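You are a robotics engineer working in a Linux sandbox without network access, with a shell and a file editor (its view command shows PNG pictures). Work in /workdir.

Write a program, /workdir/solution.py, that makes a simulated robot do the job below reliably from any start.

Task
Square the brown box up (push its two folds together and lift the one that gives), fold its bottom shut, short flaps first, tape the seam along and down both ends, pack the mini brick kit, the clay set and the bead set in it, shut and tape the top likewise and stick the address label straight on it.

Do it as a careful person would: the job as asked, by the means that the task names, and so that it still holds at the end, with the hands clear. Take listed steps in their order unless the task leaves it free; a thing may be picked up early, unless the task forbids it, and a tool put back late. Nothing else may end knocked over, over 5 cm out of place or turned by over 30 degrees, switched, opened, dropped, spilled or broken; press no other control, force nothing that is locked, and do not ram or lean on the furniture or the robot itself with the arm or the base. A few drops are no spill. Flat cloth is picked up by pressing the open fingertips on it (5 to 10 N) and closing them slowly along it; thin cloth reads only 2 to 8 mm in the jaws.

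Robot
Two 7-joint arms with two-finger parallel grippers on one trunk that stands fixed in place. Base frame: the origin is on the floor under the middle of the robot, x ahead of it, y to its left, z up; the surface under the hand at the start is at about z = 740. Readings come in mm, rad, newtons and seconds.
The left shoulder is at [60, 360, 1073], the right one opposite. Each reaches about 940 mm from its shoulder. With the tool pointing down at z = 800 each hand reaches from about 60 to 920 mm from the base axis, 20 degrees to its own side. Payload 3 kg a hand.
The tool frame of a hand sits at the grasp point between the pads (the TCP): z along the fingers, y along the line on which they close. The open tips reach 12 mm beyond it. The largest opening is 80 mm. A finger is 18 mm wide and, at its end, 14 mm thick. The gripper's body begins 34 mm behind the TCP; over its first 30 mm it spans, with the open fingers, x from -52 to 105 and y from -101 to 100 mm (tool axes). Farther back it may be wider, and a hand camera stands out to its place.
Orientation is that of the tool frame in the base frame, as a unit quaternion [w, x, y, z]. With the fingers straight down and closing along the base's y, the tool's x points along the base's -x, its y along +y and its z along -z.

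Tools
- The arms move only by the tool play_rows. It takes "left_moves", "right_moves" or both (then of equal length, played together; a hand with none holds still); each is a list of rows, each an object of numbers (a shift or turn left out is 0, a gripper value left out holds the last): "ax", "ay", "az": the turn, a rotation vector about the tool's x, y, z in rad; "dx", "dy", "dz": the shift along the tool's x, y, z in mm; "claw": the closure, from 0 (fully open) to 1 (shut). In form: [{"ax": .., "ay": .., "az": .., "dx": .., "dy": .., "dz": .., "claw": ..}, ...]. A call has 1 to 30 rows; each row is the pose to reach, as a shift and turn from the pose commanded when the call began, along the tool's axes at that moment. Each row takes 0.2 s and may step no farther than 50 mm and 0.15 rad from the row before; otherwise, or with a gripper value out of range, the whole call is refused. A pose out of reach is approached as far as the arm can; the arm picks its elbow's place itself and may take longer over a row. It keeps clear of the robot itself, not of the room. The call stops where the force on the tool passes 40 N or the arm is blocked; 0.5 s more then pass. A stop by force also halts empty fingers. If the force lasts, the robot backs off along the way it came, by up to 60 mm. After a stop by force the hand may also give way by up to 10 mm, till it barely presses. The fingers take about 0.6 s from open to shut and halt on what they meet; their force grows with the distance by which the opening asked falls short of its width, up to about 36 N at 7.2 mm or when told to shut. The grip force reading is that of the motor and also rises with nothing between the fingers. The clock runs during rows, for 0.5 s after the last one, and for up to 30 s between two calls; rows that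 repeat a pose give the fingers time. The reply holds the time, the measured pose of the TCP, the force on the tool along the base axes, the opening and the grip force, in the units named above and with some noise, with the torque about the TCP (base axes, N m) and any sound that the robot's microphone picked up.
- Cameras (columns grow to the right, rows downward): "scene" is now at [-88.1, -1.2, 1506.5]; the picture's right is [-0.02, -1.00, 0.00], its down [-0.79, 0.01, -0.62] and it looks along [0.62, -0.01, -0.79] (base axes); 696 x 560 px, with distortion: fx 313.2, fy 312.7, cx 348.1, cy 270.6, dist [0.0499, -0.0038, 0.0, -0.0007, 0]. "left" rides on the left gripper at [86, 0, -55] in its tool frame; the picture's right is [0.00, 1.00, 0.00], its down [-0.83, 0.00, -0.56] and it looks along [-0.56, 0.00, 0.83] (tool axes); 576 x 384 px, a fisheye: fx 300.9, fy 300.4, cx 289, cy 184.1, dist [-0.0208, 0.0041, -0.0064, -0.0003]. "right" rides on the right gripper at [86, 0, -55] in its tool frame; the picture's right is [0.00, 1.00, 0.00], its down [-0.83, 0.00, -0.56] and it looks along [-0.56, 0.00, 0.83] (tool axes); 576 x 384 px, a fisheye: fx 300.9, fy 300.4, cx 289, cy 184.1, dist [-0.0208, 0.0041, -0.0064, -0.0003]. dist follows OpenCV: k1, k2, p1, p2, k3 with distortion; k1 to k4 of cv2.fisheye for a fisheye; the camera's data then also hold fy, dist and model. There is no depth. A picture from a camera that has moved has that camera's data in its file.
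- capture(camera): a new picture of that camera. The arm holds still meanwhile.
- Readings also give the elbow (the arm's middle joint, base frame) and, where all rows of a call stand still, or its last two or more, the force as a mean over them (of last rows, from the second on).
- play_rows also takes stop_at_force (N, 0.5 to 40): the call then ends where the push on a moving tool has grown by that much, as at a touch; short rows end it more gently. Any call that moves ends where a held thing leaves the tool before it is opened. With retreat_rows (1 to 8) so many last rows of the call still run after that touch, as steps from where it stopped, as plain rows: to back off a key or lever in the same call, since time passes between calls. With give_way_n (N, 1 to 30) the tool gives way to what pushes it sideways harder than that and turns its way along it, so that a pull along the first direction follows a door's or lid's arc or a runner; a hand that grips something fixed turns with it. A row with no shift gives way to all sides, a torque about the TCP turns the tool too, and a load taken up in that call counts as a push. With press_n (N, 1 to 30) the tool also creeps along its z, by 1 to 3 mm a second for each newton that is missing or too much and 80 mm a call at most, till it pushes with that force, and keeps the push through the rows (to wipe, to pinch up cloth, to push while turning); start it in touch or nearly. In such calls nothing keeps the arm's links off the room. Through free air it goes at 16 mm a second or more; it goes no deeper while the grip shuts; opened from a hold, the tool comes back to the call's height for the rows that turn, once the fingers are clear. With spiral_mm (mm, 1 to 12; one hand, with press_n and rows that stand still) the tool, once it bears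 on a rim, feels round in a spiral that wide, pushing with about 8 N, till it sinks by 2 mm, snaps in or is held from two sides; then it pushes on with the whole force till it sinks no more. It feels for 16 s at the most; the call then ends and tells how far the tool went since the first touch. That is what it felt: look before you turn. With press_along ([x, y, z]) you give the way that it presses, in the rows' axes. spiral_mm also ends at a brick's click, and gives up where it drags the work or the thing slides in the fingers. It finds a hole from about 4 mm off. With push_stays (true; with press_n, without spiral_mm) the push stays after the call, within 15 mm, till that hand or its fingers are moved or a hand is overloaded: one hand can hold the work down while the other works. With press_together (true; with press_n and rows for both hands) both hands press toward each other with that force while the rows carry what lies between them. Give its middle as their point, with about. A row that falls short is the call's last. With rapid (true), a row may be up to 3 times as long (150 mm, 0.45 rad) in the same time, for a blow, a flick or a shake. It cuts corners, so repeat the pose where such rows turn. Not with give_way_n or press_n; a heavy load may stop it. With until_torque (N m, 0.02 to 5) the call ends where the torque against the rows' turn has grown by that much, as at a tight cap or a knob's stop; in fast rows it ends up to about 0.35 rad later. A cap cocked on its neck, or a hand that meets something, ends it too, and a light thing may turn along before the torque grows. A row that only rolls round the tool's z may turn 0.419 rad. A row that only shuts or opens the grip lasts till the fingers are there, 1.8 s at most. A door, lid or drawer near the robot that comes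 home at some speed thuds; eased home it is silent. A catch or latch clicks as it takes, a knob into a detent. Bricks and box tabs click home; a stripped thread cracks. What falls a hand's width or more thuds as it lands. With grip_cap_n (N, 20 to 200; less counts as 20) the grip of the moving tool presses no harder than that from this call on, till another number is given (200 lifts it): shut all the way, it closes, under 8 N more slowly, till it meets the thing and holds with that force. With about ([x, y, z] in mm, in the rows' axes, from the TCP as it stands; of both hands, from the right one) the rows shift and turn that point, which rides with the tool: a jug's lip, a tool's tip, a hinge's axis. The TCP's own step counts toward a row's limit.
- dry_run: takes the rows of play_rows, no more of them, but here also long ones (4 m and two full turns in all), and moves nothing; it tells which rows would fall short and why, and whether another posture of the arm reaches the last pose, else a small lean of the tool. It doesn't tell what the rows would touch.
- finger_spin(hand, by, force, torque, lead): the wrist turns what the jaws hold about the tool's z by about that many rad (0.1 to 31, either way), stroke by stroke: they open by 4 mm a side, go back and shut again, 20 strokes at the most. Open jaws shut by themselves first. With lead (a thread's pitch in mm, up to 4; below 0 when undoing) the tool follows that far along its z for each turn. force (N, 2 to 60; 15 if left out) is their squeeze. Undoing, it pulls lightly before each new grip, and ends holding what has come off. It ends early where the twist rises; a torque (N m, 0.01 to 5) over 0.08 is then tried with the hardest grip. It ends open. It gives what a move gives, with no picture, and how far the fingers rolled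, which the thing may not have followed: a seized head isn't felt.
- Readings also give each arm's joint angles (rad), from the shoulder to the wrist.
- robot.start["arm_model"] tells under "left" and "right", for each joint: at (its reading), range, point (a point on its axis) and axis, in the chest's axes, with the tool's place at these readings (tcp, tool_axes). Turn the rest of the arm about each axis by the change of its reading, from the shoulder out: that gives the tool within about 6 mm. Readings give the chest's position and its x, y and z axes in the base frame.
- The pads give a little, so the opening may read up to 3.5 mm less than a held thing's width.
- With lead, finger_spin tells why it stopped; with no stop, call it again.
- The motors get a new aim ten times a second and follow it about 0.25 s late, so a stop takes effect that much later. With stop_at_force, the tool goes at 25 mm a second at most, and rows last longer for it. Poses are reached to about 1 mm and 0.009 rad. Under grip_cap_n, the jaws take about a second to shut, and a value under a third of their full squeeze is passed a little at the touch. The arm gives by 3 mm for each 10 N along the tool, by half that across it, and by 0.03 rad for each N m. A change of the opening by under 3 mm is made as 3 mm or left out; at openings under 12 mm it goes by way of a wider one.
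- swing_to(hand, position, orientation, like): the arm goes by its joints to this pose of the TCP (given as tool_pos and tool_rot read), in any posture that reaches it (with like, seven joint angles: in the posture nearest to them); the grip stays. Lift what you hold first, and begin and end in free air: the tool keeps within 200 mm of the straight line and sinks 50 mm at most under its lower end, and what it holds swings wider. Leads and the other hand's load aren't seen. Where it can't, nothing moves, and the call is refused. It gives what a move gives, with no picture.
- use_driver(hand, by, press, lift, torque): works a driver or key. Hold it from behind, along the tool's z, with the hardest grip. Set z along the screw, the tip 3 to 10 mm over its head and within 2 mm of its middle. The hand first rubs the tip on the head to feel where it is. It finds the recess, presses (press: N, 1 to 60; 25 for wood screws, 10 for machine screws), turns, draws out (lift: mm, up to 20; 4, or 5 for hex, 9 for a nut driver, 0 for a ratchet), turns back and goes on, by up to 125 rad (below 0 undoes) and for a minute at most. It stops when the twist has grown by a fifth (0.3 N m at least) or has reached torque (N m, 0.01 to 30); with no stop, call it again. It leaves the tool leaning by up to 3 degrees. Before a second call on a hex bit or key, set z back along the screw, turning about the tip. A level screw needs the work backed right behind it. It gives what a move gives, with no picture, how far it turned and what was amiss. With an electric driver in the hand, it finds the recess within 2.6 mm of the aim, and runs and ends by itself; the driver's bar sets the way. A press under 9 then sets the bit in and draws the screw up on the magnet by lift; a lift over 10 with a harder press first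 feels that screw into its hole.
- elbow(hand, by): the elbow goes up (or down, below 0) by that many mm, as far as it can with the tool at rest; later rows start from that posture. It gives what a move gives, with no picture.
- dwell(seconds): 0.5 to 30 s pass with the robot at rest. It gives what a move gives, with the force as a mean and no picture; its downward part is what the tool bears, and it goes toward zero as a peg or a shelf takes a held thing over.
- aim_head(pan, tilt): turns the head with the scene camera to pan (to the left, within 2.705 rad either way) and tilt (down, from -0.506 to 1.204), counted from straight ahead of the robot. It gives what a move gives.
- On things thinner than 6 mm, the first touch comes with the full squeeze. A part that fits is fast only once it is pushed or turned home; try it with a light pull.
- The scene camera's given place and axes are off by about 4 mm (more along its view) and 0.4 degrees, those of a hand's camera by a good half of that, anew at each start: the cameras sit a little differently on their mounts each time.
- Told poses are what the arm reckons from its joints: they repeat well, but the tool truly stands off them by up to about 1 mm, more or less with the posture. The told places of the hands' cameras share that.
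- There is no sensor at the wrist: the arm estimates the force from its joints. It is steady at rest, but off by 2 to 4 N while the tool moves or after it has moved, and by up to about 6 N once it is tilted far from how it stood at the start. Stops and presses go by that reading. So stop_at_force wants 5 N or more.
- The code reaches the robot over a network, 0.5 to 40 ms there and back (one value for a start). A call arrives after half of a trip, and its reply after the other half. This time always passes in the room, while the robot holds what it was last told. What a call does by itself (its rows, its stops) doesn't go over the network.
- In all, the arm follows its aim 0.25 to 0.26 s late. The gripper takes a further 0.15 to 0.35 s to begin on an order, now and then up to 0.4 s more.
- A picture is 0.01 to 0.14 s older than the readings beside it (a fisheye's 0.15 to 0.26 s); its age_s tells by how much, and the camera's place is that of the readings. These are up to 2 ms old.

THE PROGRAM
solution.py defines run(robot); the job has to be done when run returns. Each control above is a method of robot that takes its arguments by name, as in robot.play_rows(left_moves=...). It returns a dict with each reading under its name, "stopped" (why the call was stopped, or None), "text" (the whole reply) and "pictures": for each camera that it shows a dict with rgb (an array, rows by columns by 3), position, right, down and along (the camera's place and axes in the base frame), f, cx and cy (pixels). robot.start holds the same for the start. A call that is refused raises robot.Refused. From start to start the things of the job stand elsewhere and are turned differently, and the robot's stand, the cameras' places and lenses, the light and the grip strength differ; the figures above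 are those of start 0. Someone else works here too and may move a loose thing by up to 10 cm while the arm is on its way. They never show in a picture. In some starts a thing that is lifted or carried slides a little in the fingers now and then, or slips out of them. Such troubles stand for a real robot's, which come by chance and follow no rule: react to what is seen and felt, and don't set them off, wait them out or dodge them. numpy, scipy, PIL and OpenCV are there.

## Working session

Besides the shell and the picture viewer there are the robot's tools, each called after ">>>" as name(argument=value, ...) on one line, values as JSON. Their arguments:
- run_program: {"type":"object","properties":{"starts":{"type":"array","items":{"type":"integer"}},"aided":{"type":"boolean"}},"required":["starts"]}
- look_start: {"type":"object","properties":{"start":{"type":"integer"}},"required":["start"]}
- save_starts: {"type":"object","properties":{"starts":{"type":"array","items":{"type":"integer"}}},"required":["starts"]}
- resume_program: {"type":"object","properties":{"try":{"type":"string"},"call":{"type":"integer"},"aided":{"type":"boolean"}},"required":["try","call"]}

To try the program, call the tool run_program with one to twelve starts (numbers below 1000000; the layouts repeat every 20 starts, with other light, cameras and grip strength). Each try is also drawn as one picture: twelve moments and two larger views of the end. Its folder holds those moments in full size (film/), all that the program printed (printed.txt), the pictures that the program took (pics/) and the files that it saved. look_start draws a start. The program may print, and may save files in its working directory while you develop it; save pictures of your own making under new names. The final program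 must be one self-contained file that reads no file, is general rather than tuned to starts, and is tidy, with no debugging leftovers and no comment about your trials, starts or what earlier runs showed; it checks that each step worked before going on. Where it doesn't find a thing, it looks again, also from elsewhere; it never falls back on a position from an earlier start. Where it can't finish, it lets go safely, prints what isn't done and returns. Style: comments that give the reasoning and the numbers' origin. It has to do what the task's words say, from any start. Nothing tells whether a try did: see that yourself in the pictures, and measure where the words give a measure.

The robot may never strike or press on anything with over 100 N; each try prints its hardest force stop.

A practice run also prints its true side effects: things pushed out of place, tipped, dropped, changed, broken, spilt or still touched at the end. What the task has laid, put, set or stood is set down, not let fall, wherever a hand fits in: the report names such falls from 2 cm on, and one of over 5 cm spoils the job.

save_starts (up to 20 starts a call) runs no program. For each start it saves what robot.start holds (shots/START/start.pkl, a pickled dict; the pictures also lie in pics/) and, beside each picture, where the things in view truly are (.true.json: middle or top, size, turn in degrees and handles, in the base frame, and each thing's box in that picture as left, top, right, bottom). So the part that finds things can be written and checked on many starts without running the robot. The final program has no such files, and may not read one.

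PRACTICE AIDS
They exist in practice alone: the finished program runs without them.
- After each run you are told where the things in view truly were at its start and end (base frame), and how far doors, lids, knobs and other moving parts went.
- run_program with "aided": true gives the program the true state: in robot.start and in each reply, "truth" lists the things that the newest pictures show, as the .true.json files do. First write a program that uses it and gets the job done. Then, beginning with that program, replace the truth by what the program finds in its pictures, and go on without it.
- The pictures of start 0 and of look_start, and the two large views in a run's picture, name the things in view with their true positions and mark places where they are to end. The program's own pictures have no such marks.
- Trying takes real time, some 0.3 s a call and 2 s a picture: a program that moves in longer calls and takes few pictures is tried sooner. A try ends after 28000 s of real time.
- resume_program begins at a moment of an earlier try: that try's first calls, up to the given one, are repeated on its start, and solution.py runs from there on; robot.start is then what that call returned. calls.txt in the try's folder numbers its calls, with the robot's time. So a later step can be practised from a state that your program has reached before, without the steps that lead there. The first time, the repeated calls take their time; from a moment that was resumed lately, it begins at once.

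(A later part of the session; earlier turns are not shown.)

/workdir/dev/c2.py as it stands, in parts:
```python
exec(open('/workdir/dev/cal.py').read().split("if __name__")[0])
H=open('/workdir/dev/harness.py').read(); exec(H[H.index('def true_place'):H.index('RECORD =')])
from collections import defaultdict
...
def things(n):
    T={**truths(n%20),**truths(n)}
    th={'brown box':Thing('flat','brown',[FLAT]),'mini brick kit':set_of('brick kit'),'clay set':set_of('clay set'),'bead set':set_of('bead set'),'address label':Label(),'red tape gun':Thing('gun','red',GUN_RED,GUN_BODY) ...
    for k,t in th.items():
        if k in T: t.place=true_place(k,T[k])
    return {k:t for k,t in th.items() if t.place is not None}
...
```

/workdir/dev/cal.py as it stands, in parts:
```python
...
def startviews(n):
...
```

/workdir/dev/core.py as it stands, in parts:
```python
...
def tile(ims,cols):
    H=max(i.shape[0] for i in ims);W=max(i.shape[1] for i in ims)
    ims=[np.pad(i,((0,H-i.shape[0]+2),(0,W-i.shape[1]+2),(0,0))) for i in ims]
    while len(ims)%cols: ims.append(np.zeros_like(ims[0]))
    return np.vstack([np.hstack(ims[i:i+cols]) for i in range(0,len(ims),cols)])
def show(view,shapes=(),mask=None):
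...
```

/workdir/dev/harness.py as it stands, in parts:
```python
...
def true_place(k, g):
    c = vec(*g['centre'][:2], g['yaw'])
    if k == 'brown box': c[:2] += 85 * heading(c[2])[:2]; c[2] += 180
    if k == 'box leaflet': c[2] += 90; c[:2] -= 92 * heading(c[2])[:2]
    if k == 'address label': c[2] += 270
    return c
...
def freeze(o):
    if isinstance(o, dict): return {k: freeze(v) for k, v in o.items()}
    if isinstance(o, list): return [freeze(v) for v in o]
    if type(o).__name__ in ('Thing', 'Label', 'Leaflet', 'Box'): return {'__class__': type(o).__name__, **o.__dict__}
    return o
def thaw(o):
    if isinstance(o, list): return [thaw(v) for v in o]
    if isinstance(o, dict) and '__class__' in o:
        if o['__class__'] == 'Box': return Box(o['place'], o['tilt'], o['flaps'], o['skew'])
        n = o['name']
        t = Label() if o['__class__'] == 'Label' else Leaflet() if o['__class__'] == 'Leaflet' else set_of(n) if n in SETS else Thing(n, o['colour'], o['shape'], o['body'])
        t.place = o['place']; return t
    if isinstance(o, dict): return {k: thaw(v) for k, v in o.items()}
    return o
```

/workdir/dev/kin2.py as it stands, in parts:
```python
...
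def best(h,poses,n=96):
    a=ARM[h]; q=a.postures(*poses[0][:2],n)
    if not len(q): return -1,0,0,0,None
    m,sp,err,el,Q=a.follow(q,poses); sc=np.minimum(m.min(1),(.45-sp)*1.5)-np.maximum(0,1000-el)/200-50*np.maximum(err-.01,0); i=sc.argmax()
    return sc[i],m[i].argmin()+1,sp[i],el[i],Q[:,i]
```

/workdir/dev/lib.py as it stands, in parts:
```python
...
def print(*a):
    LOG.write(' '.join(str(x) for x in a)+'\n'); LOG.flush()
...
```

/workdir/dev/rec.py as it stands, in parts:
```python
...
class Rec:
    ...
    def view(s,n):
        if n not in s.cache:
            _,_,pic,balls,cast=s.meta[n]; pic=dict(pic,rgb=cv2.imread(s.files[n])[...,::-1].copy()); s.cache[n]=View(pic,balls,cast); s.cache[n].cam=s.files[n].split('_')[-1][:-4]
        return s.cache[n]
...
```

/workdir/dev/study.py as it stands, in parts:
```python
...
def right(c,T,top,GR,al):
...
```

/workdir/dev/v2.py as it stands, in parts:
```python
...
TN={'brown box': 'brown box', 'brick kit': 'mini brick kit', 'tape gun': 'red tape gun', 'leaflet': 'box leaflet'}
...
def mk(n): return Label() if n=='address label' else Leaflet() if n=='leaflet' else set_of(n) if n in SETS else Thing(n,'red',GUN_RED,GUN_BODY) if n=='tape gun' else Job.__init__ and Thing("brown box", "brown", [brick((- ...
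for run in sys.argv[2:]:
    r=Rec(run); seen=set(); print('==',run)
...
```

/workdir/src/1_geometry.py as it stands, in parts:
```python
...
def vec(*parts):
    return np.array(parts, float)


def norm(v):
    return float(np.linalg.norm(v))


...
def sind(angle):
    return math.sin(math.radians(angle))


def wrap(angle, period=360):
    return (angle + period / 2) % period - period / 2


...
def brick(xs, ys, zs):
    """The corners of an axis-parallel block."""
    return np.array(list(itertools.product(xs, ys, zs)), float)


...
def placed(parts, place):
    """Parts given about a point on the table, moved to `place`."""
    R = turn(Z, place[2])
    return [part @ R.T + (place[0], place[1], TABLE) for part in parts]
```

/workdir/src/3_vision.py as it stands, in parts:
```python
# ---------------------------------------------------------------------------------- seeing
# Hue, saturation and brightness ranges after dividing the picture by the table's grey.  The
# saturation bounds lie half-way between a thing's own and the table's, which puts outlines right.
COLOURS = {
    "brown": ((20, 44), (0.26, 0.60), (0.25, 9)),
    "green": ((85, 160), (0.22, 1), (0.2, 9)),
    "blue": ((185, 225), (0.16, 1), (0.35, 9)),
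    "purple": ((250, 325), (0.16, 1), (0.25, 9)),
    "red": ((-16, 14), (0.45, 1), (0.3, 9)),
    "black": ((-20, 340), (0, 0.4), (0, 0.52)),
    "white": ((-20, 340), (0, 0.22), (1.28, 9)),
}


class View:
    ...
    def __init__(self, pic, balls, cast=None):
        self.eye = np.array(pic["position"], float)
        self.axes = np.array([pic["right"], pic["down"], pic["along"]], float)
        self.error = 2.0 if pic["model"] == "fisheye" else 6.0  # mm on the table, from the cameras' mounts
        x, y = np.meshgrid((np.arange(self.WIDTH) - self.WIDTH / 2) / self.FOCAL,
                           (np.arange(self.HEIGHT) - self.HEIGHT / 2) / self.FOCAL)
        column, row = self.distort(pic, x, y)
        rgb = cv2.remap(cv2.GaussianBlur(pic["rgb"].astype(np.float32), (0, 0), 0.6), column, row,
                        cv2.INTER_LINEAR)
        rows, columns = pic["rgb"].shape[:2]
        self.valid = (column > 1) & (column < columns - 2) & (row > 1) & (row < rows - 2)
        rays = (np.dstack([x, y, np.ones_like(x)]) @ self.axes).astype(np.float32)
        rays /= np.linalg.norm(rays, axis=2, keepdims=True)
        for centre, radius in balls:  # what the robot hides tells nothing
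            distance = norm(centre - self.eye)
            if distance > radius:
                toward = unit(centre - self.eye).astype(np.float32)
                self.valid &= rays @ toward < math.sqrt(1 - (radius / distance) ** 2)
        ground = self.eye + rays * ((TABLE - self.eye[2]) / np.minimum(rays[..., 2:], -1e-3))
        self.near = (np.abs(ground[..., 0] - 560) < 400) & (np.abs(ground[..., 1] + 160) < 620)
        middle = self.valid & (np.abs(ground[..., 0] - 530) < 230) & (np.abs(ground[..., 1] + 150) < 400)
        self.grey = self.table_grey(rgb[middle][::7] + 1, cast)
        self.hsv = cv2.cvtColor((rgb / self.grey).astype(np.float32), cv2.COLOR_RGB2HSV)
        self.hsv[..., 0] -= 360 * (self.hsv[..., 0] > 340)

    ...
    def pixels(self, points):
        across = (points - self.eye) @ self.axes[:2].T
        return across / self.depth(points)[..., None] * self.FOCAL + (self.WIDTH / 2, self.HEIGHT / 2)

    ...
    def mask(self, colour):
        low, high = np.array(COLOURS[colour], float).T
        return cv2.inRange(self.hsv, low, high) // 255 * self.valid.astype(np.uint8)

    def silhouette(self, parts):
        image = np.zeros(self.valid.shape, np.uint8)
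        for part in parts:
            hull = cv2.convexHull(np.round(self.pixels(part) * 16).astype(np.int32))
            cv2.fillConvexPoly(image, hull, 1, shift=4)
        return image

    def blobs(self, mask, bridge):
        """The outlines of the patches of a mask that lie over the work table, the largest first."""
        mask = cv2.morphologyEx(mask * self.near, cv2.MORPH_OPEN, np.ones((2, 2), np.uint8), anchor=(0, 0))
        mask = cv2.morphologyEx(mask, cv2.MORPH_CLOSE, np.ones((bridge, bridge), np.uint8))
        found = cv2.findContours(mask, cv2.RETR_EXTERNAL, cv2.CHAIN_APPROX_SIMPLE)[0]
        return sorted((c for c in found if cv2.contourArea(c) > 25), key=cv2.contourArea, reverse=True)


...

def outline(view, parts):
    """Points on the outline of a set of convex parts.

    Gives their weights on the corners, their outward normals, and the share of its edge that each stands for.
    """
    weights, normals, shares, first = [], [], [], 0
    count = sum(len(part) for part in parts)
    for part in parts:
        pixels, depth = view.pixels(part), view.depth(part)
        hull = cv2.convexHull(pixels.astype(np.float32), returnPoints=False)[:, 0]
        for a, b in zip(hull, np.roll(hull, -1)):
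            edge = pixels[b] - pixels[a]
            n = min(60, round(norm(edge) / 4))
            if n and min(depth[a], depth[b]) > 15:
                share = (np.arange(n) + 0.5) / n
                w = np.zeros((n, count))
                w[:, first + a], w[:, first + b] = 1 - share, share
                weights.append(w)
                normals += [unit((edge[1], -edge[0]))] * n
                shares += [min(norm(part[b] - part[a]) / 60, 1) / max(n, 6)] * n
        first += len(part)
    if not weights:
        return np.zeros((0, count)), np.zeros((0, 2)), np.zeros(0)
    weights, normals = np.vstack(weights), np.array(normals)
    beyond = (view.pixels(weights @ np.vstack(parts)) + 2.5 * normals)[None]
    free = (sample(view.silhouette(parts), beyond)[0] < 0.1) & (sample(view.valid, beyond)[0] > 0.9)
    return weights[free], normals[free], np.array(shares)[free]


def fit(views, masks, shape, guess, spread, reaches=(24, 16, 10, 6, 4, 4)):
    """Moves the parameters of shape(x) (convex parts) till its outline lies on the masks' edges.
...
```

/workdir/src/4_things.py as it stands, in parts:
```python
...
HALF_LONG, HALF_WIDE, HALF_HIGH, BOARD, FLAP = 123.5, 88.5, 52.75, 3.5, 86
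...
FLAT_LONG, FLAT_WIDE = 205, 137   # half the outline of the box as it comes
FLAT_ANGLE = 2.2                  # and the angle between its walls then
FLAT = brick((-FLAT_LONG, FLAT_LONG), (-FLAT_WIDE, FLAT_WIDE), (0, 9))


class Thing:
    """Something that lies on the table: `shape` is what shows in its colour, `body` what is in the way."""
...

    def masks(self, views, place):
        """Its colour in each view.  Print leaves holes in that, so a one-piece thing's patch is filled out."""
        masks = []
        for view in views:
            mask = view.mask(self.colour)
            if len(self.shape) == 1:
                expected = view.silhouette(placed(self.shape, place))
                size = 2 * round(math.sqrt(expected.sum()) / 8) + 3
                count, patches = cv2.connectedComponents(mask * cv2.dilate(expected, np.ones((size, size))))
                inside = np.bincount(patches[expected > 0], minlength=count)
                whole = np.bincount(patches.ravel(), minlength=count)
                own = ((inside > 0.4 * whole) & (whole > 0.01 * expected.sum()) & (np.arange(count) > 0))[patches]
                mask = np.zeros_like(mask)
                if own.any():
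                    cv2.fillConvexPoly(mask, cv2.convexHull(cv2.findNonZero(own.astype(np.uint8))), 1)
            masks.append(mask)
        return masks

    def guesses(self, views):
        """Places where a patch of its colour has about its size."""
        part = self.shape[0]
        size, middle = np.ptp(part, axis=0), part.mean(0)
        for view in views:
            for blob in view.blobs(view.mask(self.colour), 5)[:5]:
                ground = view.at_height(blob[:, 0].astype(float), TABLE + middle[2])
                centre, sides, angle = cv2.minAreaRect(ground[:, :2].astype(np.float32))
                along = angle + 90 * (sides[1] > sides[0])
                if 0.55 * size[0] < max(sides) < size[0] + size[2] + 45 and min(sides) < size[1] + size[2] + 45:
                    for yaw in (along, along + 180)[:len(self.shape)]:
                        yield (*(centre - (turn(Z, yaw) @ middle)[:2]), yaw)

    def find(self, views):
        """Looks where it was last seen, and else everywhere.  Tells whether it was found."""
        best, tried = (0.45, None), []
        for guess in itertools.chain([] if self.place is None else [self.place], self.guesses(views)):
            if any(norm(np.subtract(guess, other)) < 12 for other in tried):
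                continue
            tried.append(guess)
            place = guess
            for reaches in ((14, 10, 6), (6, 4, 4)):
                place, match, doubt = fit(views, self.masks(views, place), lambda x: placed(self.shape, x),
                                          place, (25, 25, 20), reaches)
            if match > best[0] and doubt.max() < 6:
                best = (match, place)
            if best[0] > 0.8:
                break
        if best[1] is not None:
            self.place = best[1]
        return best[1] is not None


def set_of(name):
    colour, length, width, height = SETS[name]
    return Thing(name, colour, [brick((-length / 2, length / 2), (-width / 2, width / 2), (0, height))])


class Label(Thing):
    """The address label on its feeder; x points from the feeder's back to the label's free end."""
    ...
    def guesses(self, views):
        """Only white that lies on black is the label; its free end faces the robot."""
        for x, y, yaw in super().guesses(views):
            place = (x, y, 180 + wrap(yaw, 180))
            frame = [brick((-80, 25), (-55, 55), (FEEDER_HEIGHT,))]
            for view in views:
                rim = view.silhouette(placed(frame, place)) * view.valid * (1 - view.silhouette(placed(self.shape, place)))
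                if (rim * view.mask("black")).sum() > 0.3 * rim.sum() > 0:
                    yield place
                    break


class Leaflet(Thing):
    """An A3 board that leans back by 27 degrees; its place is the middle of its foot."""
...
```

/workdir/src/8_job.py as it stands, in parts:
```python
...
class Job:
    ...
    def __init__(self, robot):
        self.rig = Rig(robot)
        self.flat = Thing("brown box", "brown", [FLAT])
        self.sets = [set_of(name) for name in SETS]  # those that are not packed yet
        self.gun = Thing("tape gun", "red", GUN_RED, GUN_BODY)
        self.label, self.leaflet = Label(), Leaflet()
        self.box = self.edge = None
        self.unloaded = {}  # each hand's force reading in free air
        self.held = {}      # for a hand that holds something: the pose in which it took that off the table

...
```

```bash
cd /workdir/dev; export OMP_NUM_THREADS=1; cat > c3.py <<'E'
exec(open('/workdir/dev/c2.py').read().split("if __name__=='__main__':\n  for")[0])
ims=[]
for k,col in (('mini brick kit','green'),('clay set','blue')):
  L=[]
  for n in range(60):
    th=things(n); 
    if k not in th: continue
    v=startviews(n)['left']; t=th[k]; s0=v.silhouette(placed(t.shape,t.place)); sil=s0*v.valid
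    if sil.sum()>.7*s0.sum()>0:
        p=v.pixels(vec(*t.place[:2],760)).astype(int); im=np.pad(show(v,[placed(t.shape,t.place)],v.mask(col)),((200,200),(200,200),(0,0)))[p[1]+100:p[1]+300,p[0]+50:p[0]+350]
        L.append((v.mask(col)[sil>0].mean(),n,im))
  L.sort(key=lambda a:a[0]); print([(round(a,2),n) for a,n,_ in L]); ims+=[a[2] for a in L[:12]]
cv2.imwrite('/workdir/m.png',tile(ims,6))
E
python c3.py
```

```text
[(np.float64(0.37), 2), (np.float64(0.4), 14), (np.float64(0.44), 4), (np.float64(0.45), 28)]
[(np.float64(0.53), 37), (np.float64(0.56), 23), (np.float64(0.61), 55), (np.float64(0.63), 56), (np.float64(0.65), 35), (np.float64(0.66), 21), (np.float64(0.68), 48), (np.float64(0.68), 20), (np.float64(0.69), 22), (np.float64(0.69), 14), (np.float64(0.69), 12), (np.float64(0.7), 0), (np.float64(0.71), 50), (np.float64(0.71), 42), (np.float64(0.71), 32), (np.float64(0.71), 44), (np.float64(0.72), 54), (np.float64(0.72), 9), (np.float64(0.72), 1), (np.float64(0.72), 30), (np.float64(0.72), 16), (np.float64(0.73), 10), (np.float64(0.73), 40), (np.float64(0.74), 4), (np.float64(0.74), 57), (np.float64(0.74), 19), (np.float64(0.74), 24), (np.float64(0.75), 36), (np.float64(0.76), 43), (np.float64(0.76), 49), (np.float64(0.77), 31), (np.float64(0.77), 2), (np.float64(0.77), 28), (np.float64(0.79), 51), (np.float64(0.79), 39), (np.float64(0.8), 33), (np.float64(0.82), 34), (np.float64(0.82), 53), (np.float64(0.83), 11), (np.float64(0.84), 13)]
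```

View /workdir/m.png

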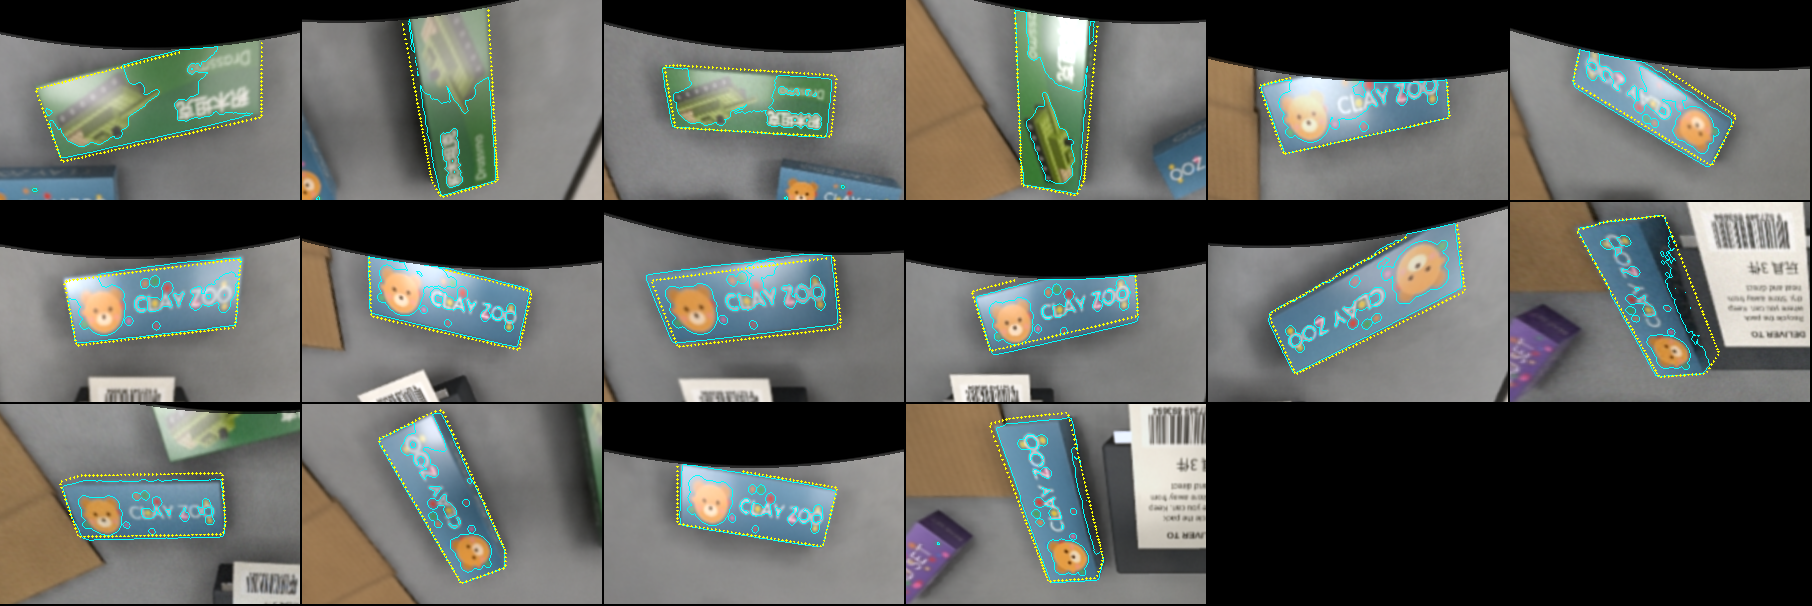

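```bash
cd /workdir/dev; export OMP_NUM_THREADS=1; cat > v5.py <<'E'
exec(open('/workdir/dev/v2.py').read().split("for run in")[0])
# v5.py name run:firstview ...   overlays the true outline (yellow) and the mask used (cyan)
ims=[]; name=sys.argv[1]
for a in sys.argv[2:]:
    run,n=a.split(':'); r=Rec(run); rec=[x for x in r.R if x[0]=='find' and x[1]==name and x[3][0]==int(n)][0]; k=TN.get(name,name)
    t=mk(name); t.place=rec[2]; vs=[r.view(i) for i in rec[3]]; ok=t.find(vs); true=true_place(k,rec[4][k]) if k in rec[4] else t.place; print(ok,t.place,true)
    for v,m in zip(vs,t.masks(vs,true)): ims.append(show(v,[placed(t.shape,true)],m)[20:520,90:750])
cv2.imwrite('/workdir/m.png',tile(ims,3))
E
python v5.py 'brown box' 041_start24:25 041_start38:46
```

```text
True [ 499.6 -239.7   94.1] [ 496.4 -243.9   93. ]
True [ 365.7 -301.1  110.1] [ 370.1 -301.9  110. ]
```

View /workdir/m.png

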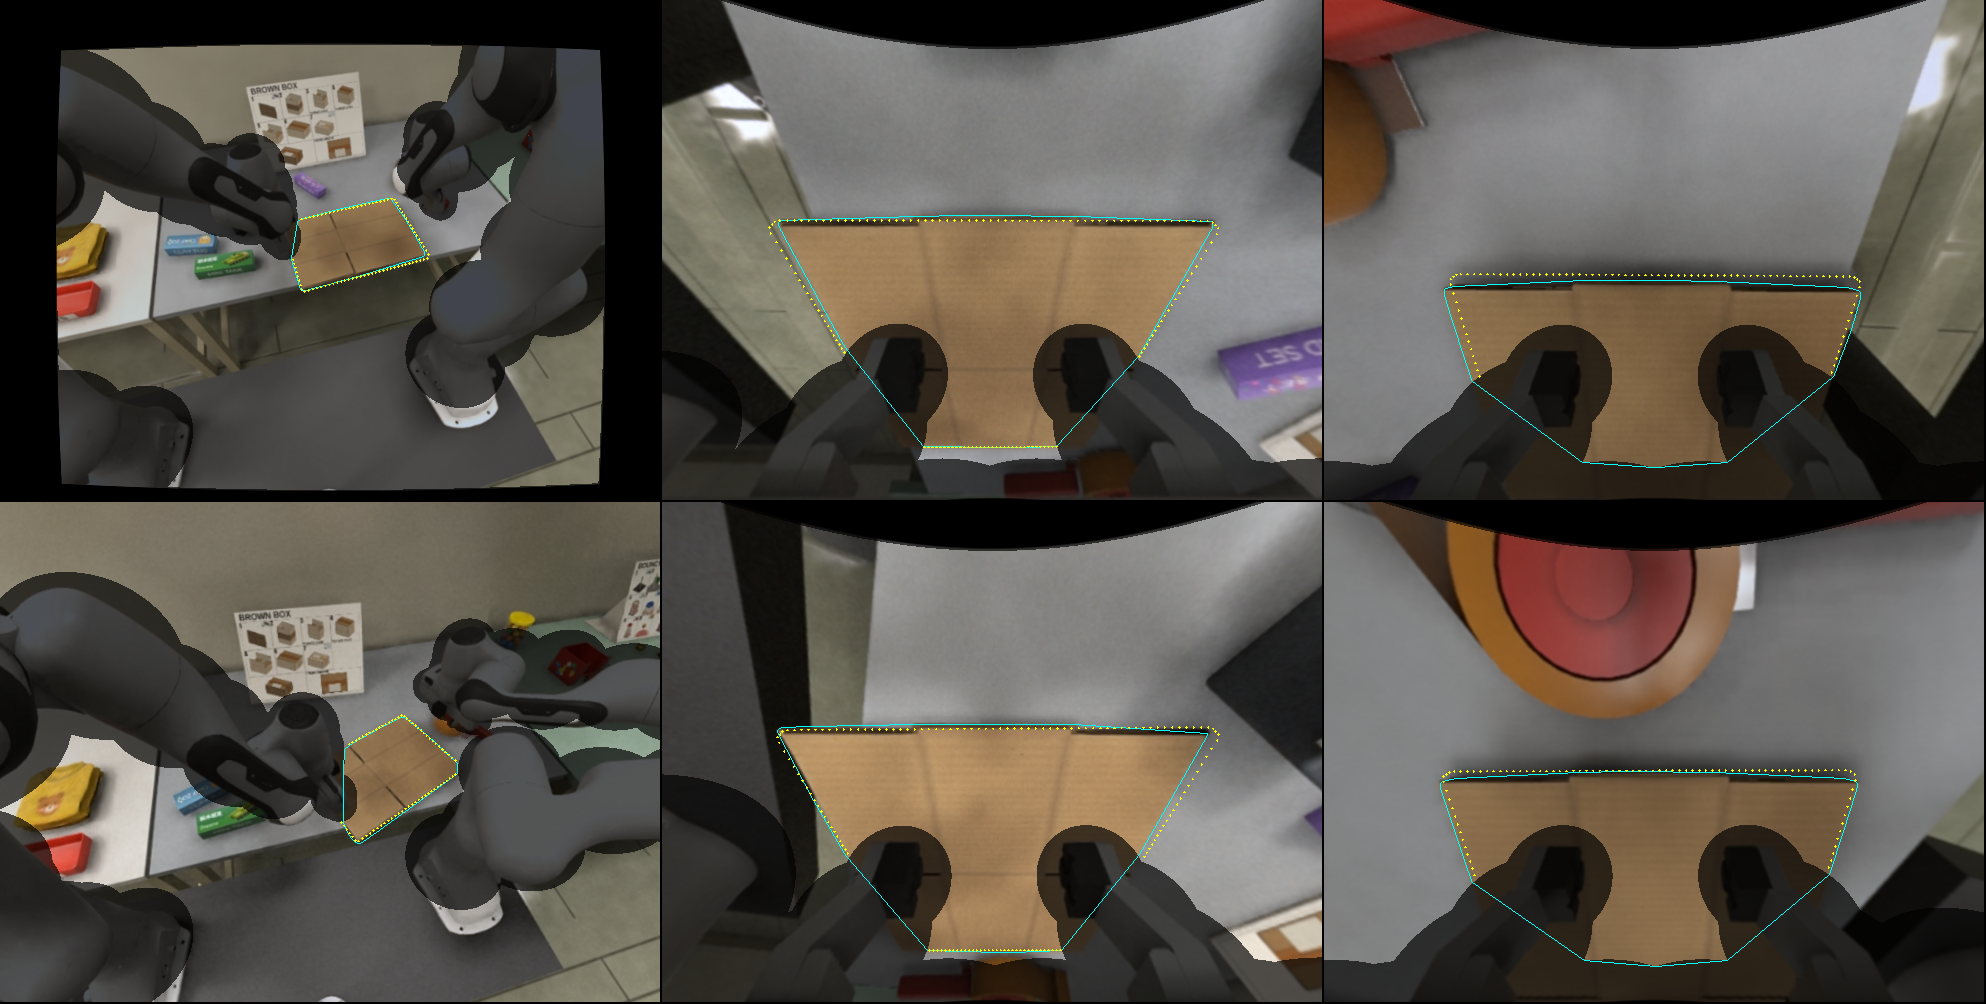

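```bash
cd /workdir; export OMP_NUM_THREADS=1; python - <<'E'
import re
p='src/3_vision.py'; s=open(p).read()
s=s.replace('''# Hue, saturation and brightness ranges after dividing the picture by the table's grey.  The
# saturation bounds lie half-way between a thing's own and the table's, which puts outlines right.
COLOURS = {
    "brown": ((20, 44), (0.26, 0.60), (0.25, 9)),
    "green": ((85, 160), (0.22, 1), (0.2, 9)),
    "blue": ((185, 225), (0.16, 1), (0.35, 9)),
    "purple": ((250, 325), (0.16, 1), (0.25, 9)),
    "red": ((-16, 14), (0.45, 1), (0.3, 9)),
    "black": ((-20, 340), (0, 0.4), (0, 0.52)),
    "white": ((-20, 340), (0, 0.22), (1.28, 9)),
}
''','''# Hue, saturation and brightness ranges after dividing the picture by the table's grey.  The
# saturation bounds lie half-way between a thing's own and the table's, which puts outlines right.
COLOURS = {
    "brown": ((20, 44), (0.26, 0.60), (0.2, 9)),
    "green": ((85, 160), (0.17, 9), (0.2, 9)),
    "blue": ((185, 225), (0.15, 9), (0.25, 9)),
    "purple": ((250, 325), (0.15, 9), (0.25, 9)),
    "red": ((-16, 14), (0.45, 9), (0.3, 9)),
    "black": ((-20, 340), (0, 0.4), (0, 0.8)),
    "white": ((-20, 340), (0, 0.22), (1.24, 9)),
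}
GLOSSY = ("green", "blue", "purple", "red")
''')
s=s.replace('''        low, high = np.array(COLOURS[colour], float).T
        return cv2.inRange(self.hsv, low, high) // 255 * self.valid.astype(np.uint8)
''','''        low, high = np.array(COLOURS[colour], float).T
        hsv = self.hsv.copy()
        if colour in GLOSSY:  # glare adds white, which thins the colour as much as it brightens it
            hsv[..., 1] *= np.maximum(hsv[..., 2], 1)
        return cv2.inRange(hsv, low, high) // 255 * self.valid.astype(np.uint8)
''')
s=s.replace("self.near = (np.abs(ground[..., 0] - 560) < 400) & (np.abs(ground[..., 1] + 160) < 620)","self.near = (np.abs(ground[..., 0] - 900) < 740) & (np.abs(ground[..., 1] + 160) < 620)")
open(p,'w').write(s)
p='src/4_things.py'; s=open(p).read()
s=s.replace('''FLAT = brick((-FLAT_LONG, FLAT_LONG), (-FLAT_WIDE, FLAT_WIDE), (0, 9))
''','''FLAT = brick((-FLAT_LONG, FLAT_LONG), (-FLAT_WIDE, FLAT_WIDE), (0, 2 * BOARD))
FLAT[:4, 2] += 170 * sind(FLAT_ANGLE)  # its right fold stands off the table
''')
s=s.replace("> 0.3 * rim.sum() > 0","> 0.45 * rim.sum() > 0")
s=s.replace("doubt.max() < 6","doubt.max() < 9")
open(p,'w').write(s)
E
cd dev; sed -i 's/Job.__init__ and Thing("brown box", "brown", .*$/Thing("brown box", "brown", [FLAT])/' v2.py; python v2.py f 041_start24 041_start22 041_start27 041_start38
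cat > t1.py <<'E'
exec(open('/workdir/dev/c2.py').read().split("if __name__=='__main__':\n  for")[0])
from collections import defaultdict
E_=defaultdict(list); miss=defaultdict(list)
for n in range(60):
    vs=list(startviews(n).values()); th=things(n)
    for k in ('brown box','mini brick kit','clay set','bead set','address label','red tape gun','box leaflet'):
        t=th.get(k)
        if t is None:
            if k=='box leaflet': t=Leaflet(); print(n,'leaflet (no truth)',t.find(vs),t.place)
            continue
        true=t.place; t.place=None
        if not t.find(vs): miss[k].append(n); continue
        e=t.place-true; e[2]=wrap(e[2],180); E_[k].append(np.r_[e,n])
for k,a in E_.items():
    a=np.array(a); w=np.argsort(-np.linalg.norm(a[:,:3]*(1,1,1.5),axis=1))[:3]; print(k,len(a),'mean',a[:,:3].mean(0),'sd',a[:,:3].std(0),'worst',*a[w],'missed',miss[k])
E
python t1.py
```

```text
== 041_start24
[4, 5, 6] brown box True [-1.3 -0.7 -0.1]
[4, 5, 6] brick kit True [-0.1  0.7  0.4]
[4, 5, 6] clay set True [-0.4  2.2  2.2]
[4, 5, 6] bead set True [ 3.2  5.8 -0.5]
[4, 5, 6] tape gun True [ 2.3 -0.2  1.1]
[4, 5, 6] address label True [0.1 0.9 0.3]
[4, 5, 6] leaflet True None
[8, 9, 10] bead set True [ 3.7 -3.1  0.8]
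[8, 9, 10] address label True [ 0.5 -0.6  1.8]
[8, 9, 10] leaflet True None
[12, 13, 14] address label True [-0.8  1.3  0.7]
[12, 13, 14] leaflet True None
[16, 17, 18] address label True [-0.3  1.4  0.2]
[16, 17, 18] leaflet True None
[20, 21, 22] address label True [-0.3  1.1  1.3]
[20, 21, 22] leaflet True None
[25, 26, 27] brown box True [1.4 3.4 0.1]
== 041_start22
[4, 5, 6] brown box False None
[4, 5, 6] brick kit True [ 2.3  3.2 -0.1]
[4, 5, 6] clay set True [ 0.6  1.3 -1.3]
[4, 5, 6] bead set True [2.1 1.9 0.6]
[4, 5, 6] tape gun True [2.8 0.5 0.8]
[4, 5, 6] address label True [1.5 2.  0. ]
[4, 5, 6] leaflet True None
[8, 9, 10] brown box True [-0.  -0.6 -0.2]
[8, 9, 10] leaflet True None
[13] clay set True [ 1.2 -4.2  0.3]
[29, 30, 31] brown box True [-0.7  1.2 -0.3]
[42, 43, 44] brown box True [0.1 1.7 0.2]
[48, 49, 50] brown box True [ 0.8 -0.4  0.3]
== 041_start27
[4, 5, 6] brown box True [1.3 1.3 0.1]
[4, 5, 6] brick kit True [-3.9  0.2 -0.3]
[4, 5, 6] clay set True [-0.2  0.5  1.1]
[4, 5, 6] bead set True [0.8 3.6 0.2]
[4, 5, 6] tape gun True [3.8 5.6 0.7]
[4, 5, 6] address label True [ 0.8 -0.3  0.6]
[4, 5, 6] leaflet True [0.4 2.9 1.3]
[9, 10, 11] brown box True [-1.6  1.  -0.2]
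== 041_start38
[4, 5, 6] brown box True [-4.2 -0.7 -0.2]
[4, 5, 6] brick kit True [-4.7  0.4  1.3]
[4, 5, 6] clay set True [-3.2  0.   0.2]
[4, 5, 6] bead set True [-1.3 -0.9  1.4]
[4, 5, 6] tape gun True [-1.5  1.8  0.4]
[4, 5, 6] address label True [-3.9 -1.1  0.8]
[4, 5, 6] leaflet True [-5.   0.1 -0.5]
[8, 9, 10] address label True [-3.8 -2.2  0.7]
[8, 9, 10] leaflet True [ 1.8 -1.2  1. ]
[12, 13, 14] address label True [-2.5 -2.6  1.3]
[12, 13, 14] leaflet True [-4.1 -0.2 -0.6]
[16, 17, 18] address label True [-3.7 -2.1  1. ]
[16, 17, 18] leaflet True [ 0.2 -1.1  0.4]
[20, 21, 22] address label True [-1.6  0.   1.3]
[20, 21, 22] leaflet True [-1.5  0.6 -0.6]
[27, 28, 29] brown box True [-0.7  1.   0.2]
[40, 41, 42] brown box True [-1.8  1.7  0.1]
[46, 47, 48] brown box True [-3.4  0.8  0.4]
0 leaflet (no truth) True [ 783.5 -253.1    0.4]
1 leaflet (no truth) False None
3 leaflet (no truth) True [ 810.8 -183.7   -6.2]
4 leaflet (no truth) True [ 926.7 -226.9   -0.2]
5 leaflet (no truth) True [ 856.7 -270.2   -8.4]
8 leaflet (no truth) True [ 851.8 -219.9    1.2]
14 leaflet (no truth) False None
17 leaflet (no truth) True [ 827.7 -292.1   -3.8]
19 leaflet (no truth) True [ 861.2 -177.2   -2.2]
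21 leaflet (no truth) True [ 783.6 -202.4   -0. ]
24 leaflet (no truth) False None
25 leaflet (no truth) True [ 848.1 -276.9   -6.9]
34 leaflet (no truth) False None
39 leaflet (no truth) True [ 849.3 -158.    -4.4]
40 leaflet (no truth) False None
41 leaflet (no truth) True [ 790.1 -211.6    0.9]
43 leaflet (no truth) True [ 819.5 -187.7   -3.4]
44 leaflet (no truth) True [ 917.9 -224.7    1.6]
45 leaflet (no truth) True [ 868.8 -265.2   -8.3]
48 leaflet (no truth) True [ 855.2 -301.     1.1]
54 leaflet (no truth) False None
57 leaflet (no truth) True [ 825.6 -301.5   -1.8]
59 leaflet (no truth) True [ 841.3 -288.4   -4. ]
brown box 59 mean [ 0.6 -0.   0.2] sd [4.5 2.7 0.4] worst [21.8  0.9  0.6  3. ] [-16.2  -0.5  -0.8  55. ] [13.4 -3.8  0.6 37. ] missed [38]
mini brick kit 60 mean [ 1.6  2.  -0. ] sd [5.  4.2 1.6] worst [-14.8  -1.3  10.1  45. ] [18.6  7.7  0.6  3. ] [ 4.6 11.6  0.2 19. ] missed []
clay set 60 mean [ 0.2  0.5 -0.3] sd [2.9 2.7 1.1] worst [-1.4  9.9 -1.8 15. ] [-10.1  -0.6  -0.4  41. ] [-0.4  9.5 -0.3 47. ] missed []
bead set 60 mean [-0.1 -0.4  0. ] sd [2.1 2.2 0.9] worst [ 0.5  7.9 -0.7 12. ] [ 6.  -2.9  0.1 19. ] [ 5.1  2.1  1.  21. ] missed []
address label 60 mean [-0.   0.8 -0.1] sd [2.2 3.1 0.7] worst [ 0.8  9.4 -2.1 33. ] [-0.4  8.8 -0.8 15. ] [ 0.8  7.  -2.9 47. ] missed []
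red tape gun 38 mean [-7.9 -2.1  0.6] sd [33.5 20.6  1.7] worst [-142.7 -111.4    2.5   32. ] [-155.2  -57.6    1.3    2. ] [-20.1   6.1   0.8  55. ] missed []
box leaflet 34 mean [ 0.4  2.1 -0.5] sd [3.3 5.1 0.9] worst [ 5.8 15.8 -0.4 33. ] [ 5.4 13.7 -2.3 11. ] [10.7 -6.7 -0.8 35. ] missed [22, 30, 32]
```

```bash
cd /workdir/dev; export OMP_NUM_THREADS=1; cat > t9.py <<'E'
exec(open('/workdir/dev/c2.py').read().split("if __name__=='__main__':\n  for")[0])
ims=[]
for n,k in ((2,'red tape gun'),(32,'red tape gun'),(3,'brown box'),(38,'brown box')):
    V=startviews(n); vs=[V['scene'],V['right']]; t=things(n)[k]; true=t.place; t.place=None; t.find(list(V.values())); print(n,true,t.place)
    for v in vs: ims.append(show(v,[placed(t.shape,t.place if t.place is not None else true)],v.mask(t.colour))[60:460,170:670])
cv2.imwrite('/workdir/m.png',tile(ims,4))
E
python t9.py
```

```text
2 [ 535. -435.   13.] [ 379.8 -492.6  194.3]
32 [ 503. -622.   32.] [ 360.3 -733.4  214.5]
3 [ 486.  -141.9   92. ] [ 507.8 -141.1   92.6]
38 [ 399.9 -315.8   94. ] None
```

View /workdir/m.png

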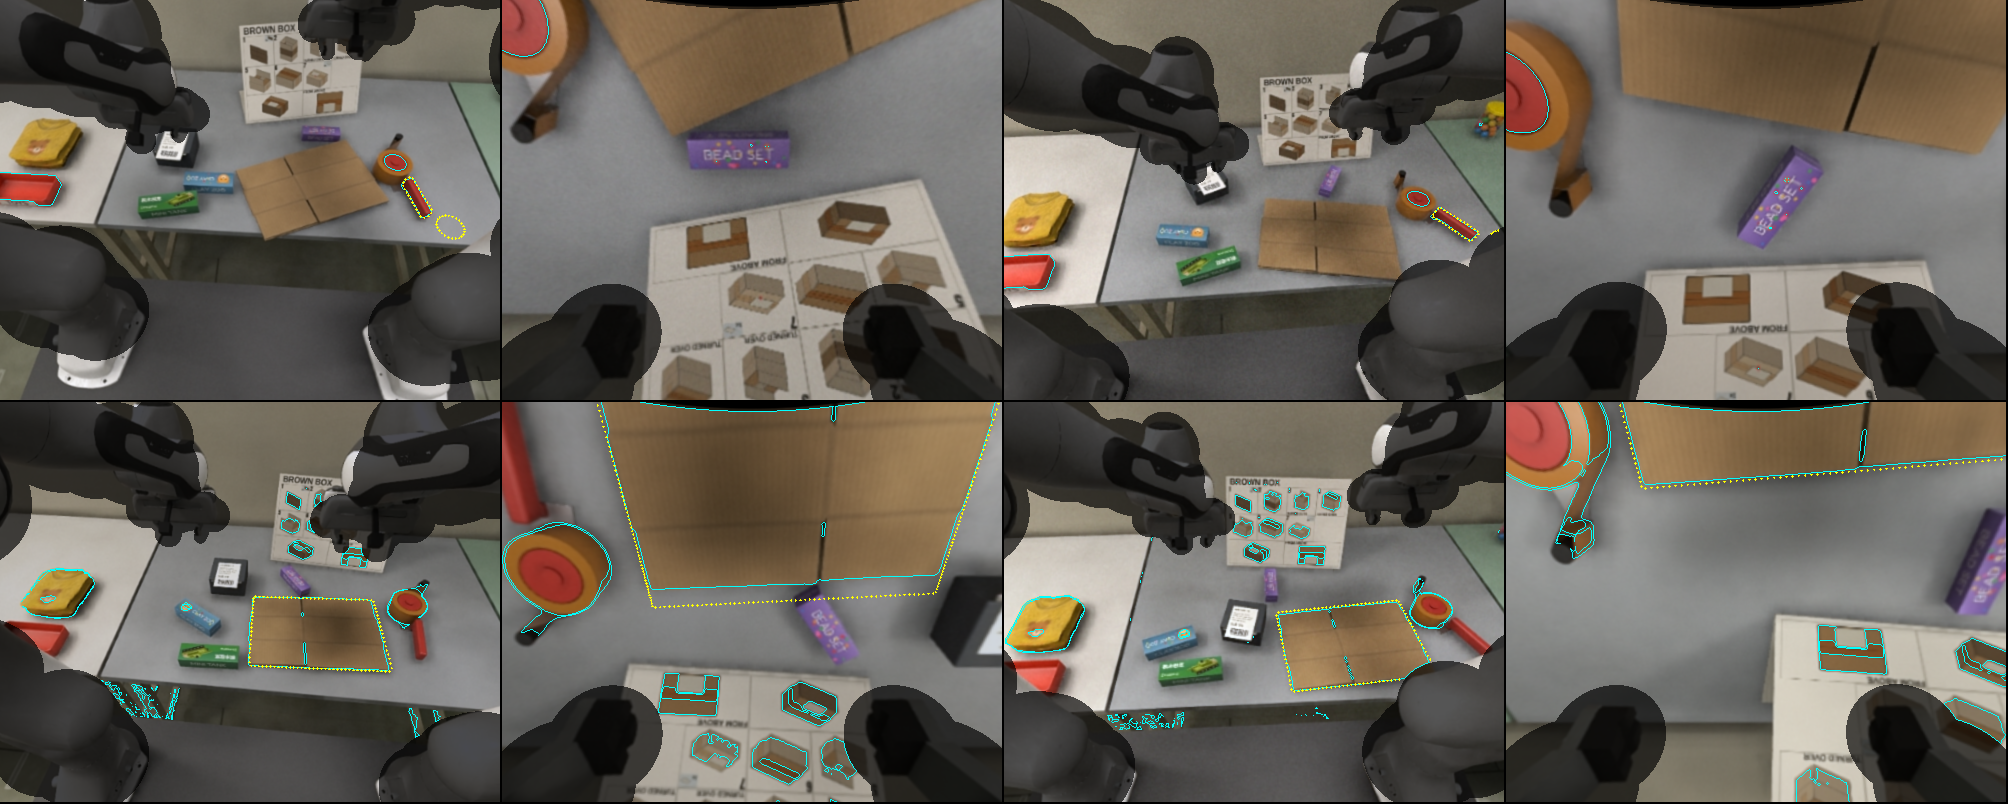

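```bash
cd /workdir; export OMP_NUM_THREADS=1; python - <<'E'
p='src/4_things.py'; s=open(p).read()
s=s.replace('''    def masks(self, views, place):
        """Its colour in each view.  Print leaves holes in that, so a one-piece thing's patch is filled out."""
        masks = []
        for view in views:
            mask = view.mask(self.colour)
''','''    def mask(self, view):
        return view.mask(self.colour)

    def masks(self, views, place):
        """Its colour in each view.  Print leaves holes in that, so a one-piece thing's patch is filled out."""
        masks = []
        for view in views:
            mask = self.mask(view)
''')
s=s.replace("for blob in view.blobs(view.mask(self.colour), 5)[:5]:","for blob in view.blobs(self.mask(view), 5)[:5]:")
s=s.replace('''            for reaches in ((14, 10, 6), (6, 4, 4)):
                place, match, doubt = fit(views, self.masks(views, place), lambda x: placed(self.shape, x),
                                          place, (25, 25, 20), reaches)
            if match > best[0] and doubt.max() < 9:
''','''            for reaches in ((24, 14, 10, 6), (6, 4, 4)):
                masks = self.masks(views, place)
                place, match, doubt = fit(views, masks, lambda x: placed(self.shape, x), place, (25, 25, 20), reaches)
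            if match > best[0] and doubt.max() < 9 and all(cover(views, masks, [part]) > 0.5
                                                           for part in placed(self.shape, place)):
''')
s=s.replace('''def set_of(name):''','''class FlatBox(Thing):
    """The box as it comes; x points to its left fold."""

    def __init__(self):
        super().__init__("brown box", "brown", [FLAT])

    def mask(self, view):
        """Without the slits between its flaps, and without the tape roll, which is nearly as brown but narrow."""
        mask = cv2.morphologyEx(view.mask("brown"), cv2.MORPH_CLOSE, np.ones((5, 5), np.uint8))
        return cv2.morphologyEx(mask, cv2.MORPH_OPEN, cv2.getStructuringElement(cv2.MORPH_ELLIPSE, (13, 13)))


def set_of(name):''')
open(p,'w').write(s)
p='src/3_vision.py'; s=open(p).read()
s=s.replace('''def outline(view, parts):''','''def cover(views, masks, parts):
    """The share of what the views see of the parts that lies on the masks."""
    shown = [view.silhouette(parts) * view.valid for view in views]
    return sum((area * mask).sum() for area, mask in zip(shown, masks)) / (sum(area.sum() for area in shown) + 1)


def outline(view, parts):''')
open(p,'w').write(s)
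p='src/8_job.py'; s=open(p).read()
s=s.replace('self.flat = Thing("brown box", "brown", [FLAT])','self.flat = FlatBox()')
open(p,'w').write(s)
for p in ('dev/harness.py',):
    s=open(p).read()
    s=s.replace("('Thing', 'Label', 'Leaflet', 'Box')","('Thing', 'Label', 'Leaflet', 'Box', 'FlatBox')").replace("t = Label() if o['__class__'] == 'Label' else","t = FlatBox() if n == 'brown box' else Label() if o['__class__'] == 'Label' else")
    open(p,'w').write(s)
E
cd dev; sed -i 's/Thing("brown box", "brown", \[FLAT\])/FlatBox()/' v2.py; sed -i "s/Thing('flat','brown',\[FLAT\])/FlatBox()/" c2.py; python v2.py f 041_start24 041_start22 041_start27 041_start38 | grep -v -E 'label|leaflet'; python t1.py | grep -v 'no truth'
```

```text
== 041_start24
[4, 5, 6] brown box True [-1.3 -0.8 -0.2]
[4, 5, 6] brick kit True [-0.1  0.7  0.4]
[4, 5, 6] clay set True [-0.4  2.2  2.2]
[4, 5, 6] bead set True [ 3.2  5.8 -0.5]
[4, 5, 6] tape gun True [ 2.3 -0.3  1.1]
[8, 9, 10] bead set True [ 3.8 -3.   0.8]
[25, 26, 27] brown box True [1.7 3.2 0.2]
== 041_start22
[4, 5, 6] brown box True [ 1.5  1.4 -0.2]
[4, 5, 6] brick kit True [ 2.3  3.2 -0.1]
[4, 5, 6] clay set True [ 0.6  1.3 -1.3]
[4, 5, 6] bead set True [2.1 1.9 0.6]
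[4, 5, 6] tape gun True [3.4 1.6 1.1]
[8, 9, 10] brown box True [-0.2 -0.2 -0.1]
[13] clay set True [ 1.2 -4.2  0.3]
[29, 30, 31] brown box True [-0.5  1.1 -0.3]
[42, 43, 44] brown box True [0.3 1.7 0.2]
[48, 49, 50] brown box True [ 1.4 -0.7  0.6]
== 041_start27
[4, 5, 6] brown box True [1.3 1.1 0.1]
[4, 5, 6] brick kit True [-3.8  0.1 -0.3]
[4, 5, 6] clay set True [-0.2  0.5  1.1]
[4, 5, 6] bead set True [0.8 3.6 0.1]
[4, 5, 6] tape gun True [3.8 5.6 0.7]
[9, 10, 11] brown box True [-1.7  1.  -0.2]
== 041_start38
[4, 5, 6] brown box True [-4.2 -0.8 -0.3]
[4, 5, 6] brick kit True [-4.7  0.4  1.3]
[4, 5, 6] clay set True [-3.2  0.   0.2]
[4, 5, 6] bead set True [-1.3 -0.9  1.4]
[4, 5, 6] tape gun True [-1.5  1.8  0.4]
[27, 28, 29] brown box True [-0.7  1.   0.2]
[40, 41, 42] brown box True [-1.9  1.7  0.3]
[46, 47, 48] brown box True [-3.1  0.1  0.4]
brown box 60 mean [ 0.3 -0.4  0.2] sd [3.3 2.1 0.4] worst [22.   1.1  0.9  3. ] [-1.4 -5.1  0.1 46. ] [-2.5 -4.5  0.1 35. ] missed []
mini brick kit 59 mean [ 0.6  1.4 -0.1] sd [4.4 3.8 1.7] worst [-14.8  -1.3  10.1  45. ] [11.9  2.2  0.1  1. ] [-5.4  9.  -0.3 32. ] missed [3]
clay set 60 mean [ 0.4  0.5 -0.3] sd [2.6 2.7 1.1] worst [-1.4  9.9 -1.8 15. ] [-0.4  9.5 -0.3 47. ] [7.7 5.  0.7 6. ] missed []
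bead set 60 mean [-0.1 -0.6  0.1] sd [2.1 2.5 0.9] worst [ 0.1 -9.2  0.8 30. ] [ 0.6  7.5 -0.9 12. ] [ 6.  -2.9  0.2 19. ] missed []
address label 60 mean [-0.1  0.6 -0. ] sd [2.3 3.  0.9] worst [ 0.7  8.8 -3.6 33. ] [-2.2  8.7  0.4 44. ] [ 3.1  6.7 -1.4  8. ] missed []
red tape gun 37 mean [-0.2  2.2  0.5] sd [3.9 2.9 1.8] worst [-20.1   6.1   0.8  55. ] [ 0.5  8.4 -4.7  2. ] [ 3.2  0.3  6.9 46. ] missed [32]
box leaflet 36 mean [ 0.6  1.3 -0.4] sd [3.7 4.6 0.8] worst [ 5.8 15.8 -0.4 33. ] [ 5.4 13.7 -2.3 11. ] [10.6 -6.8 -0.8 35. ] missed [32]
```

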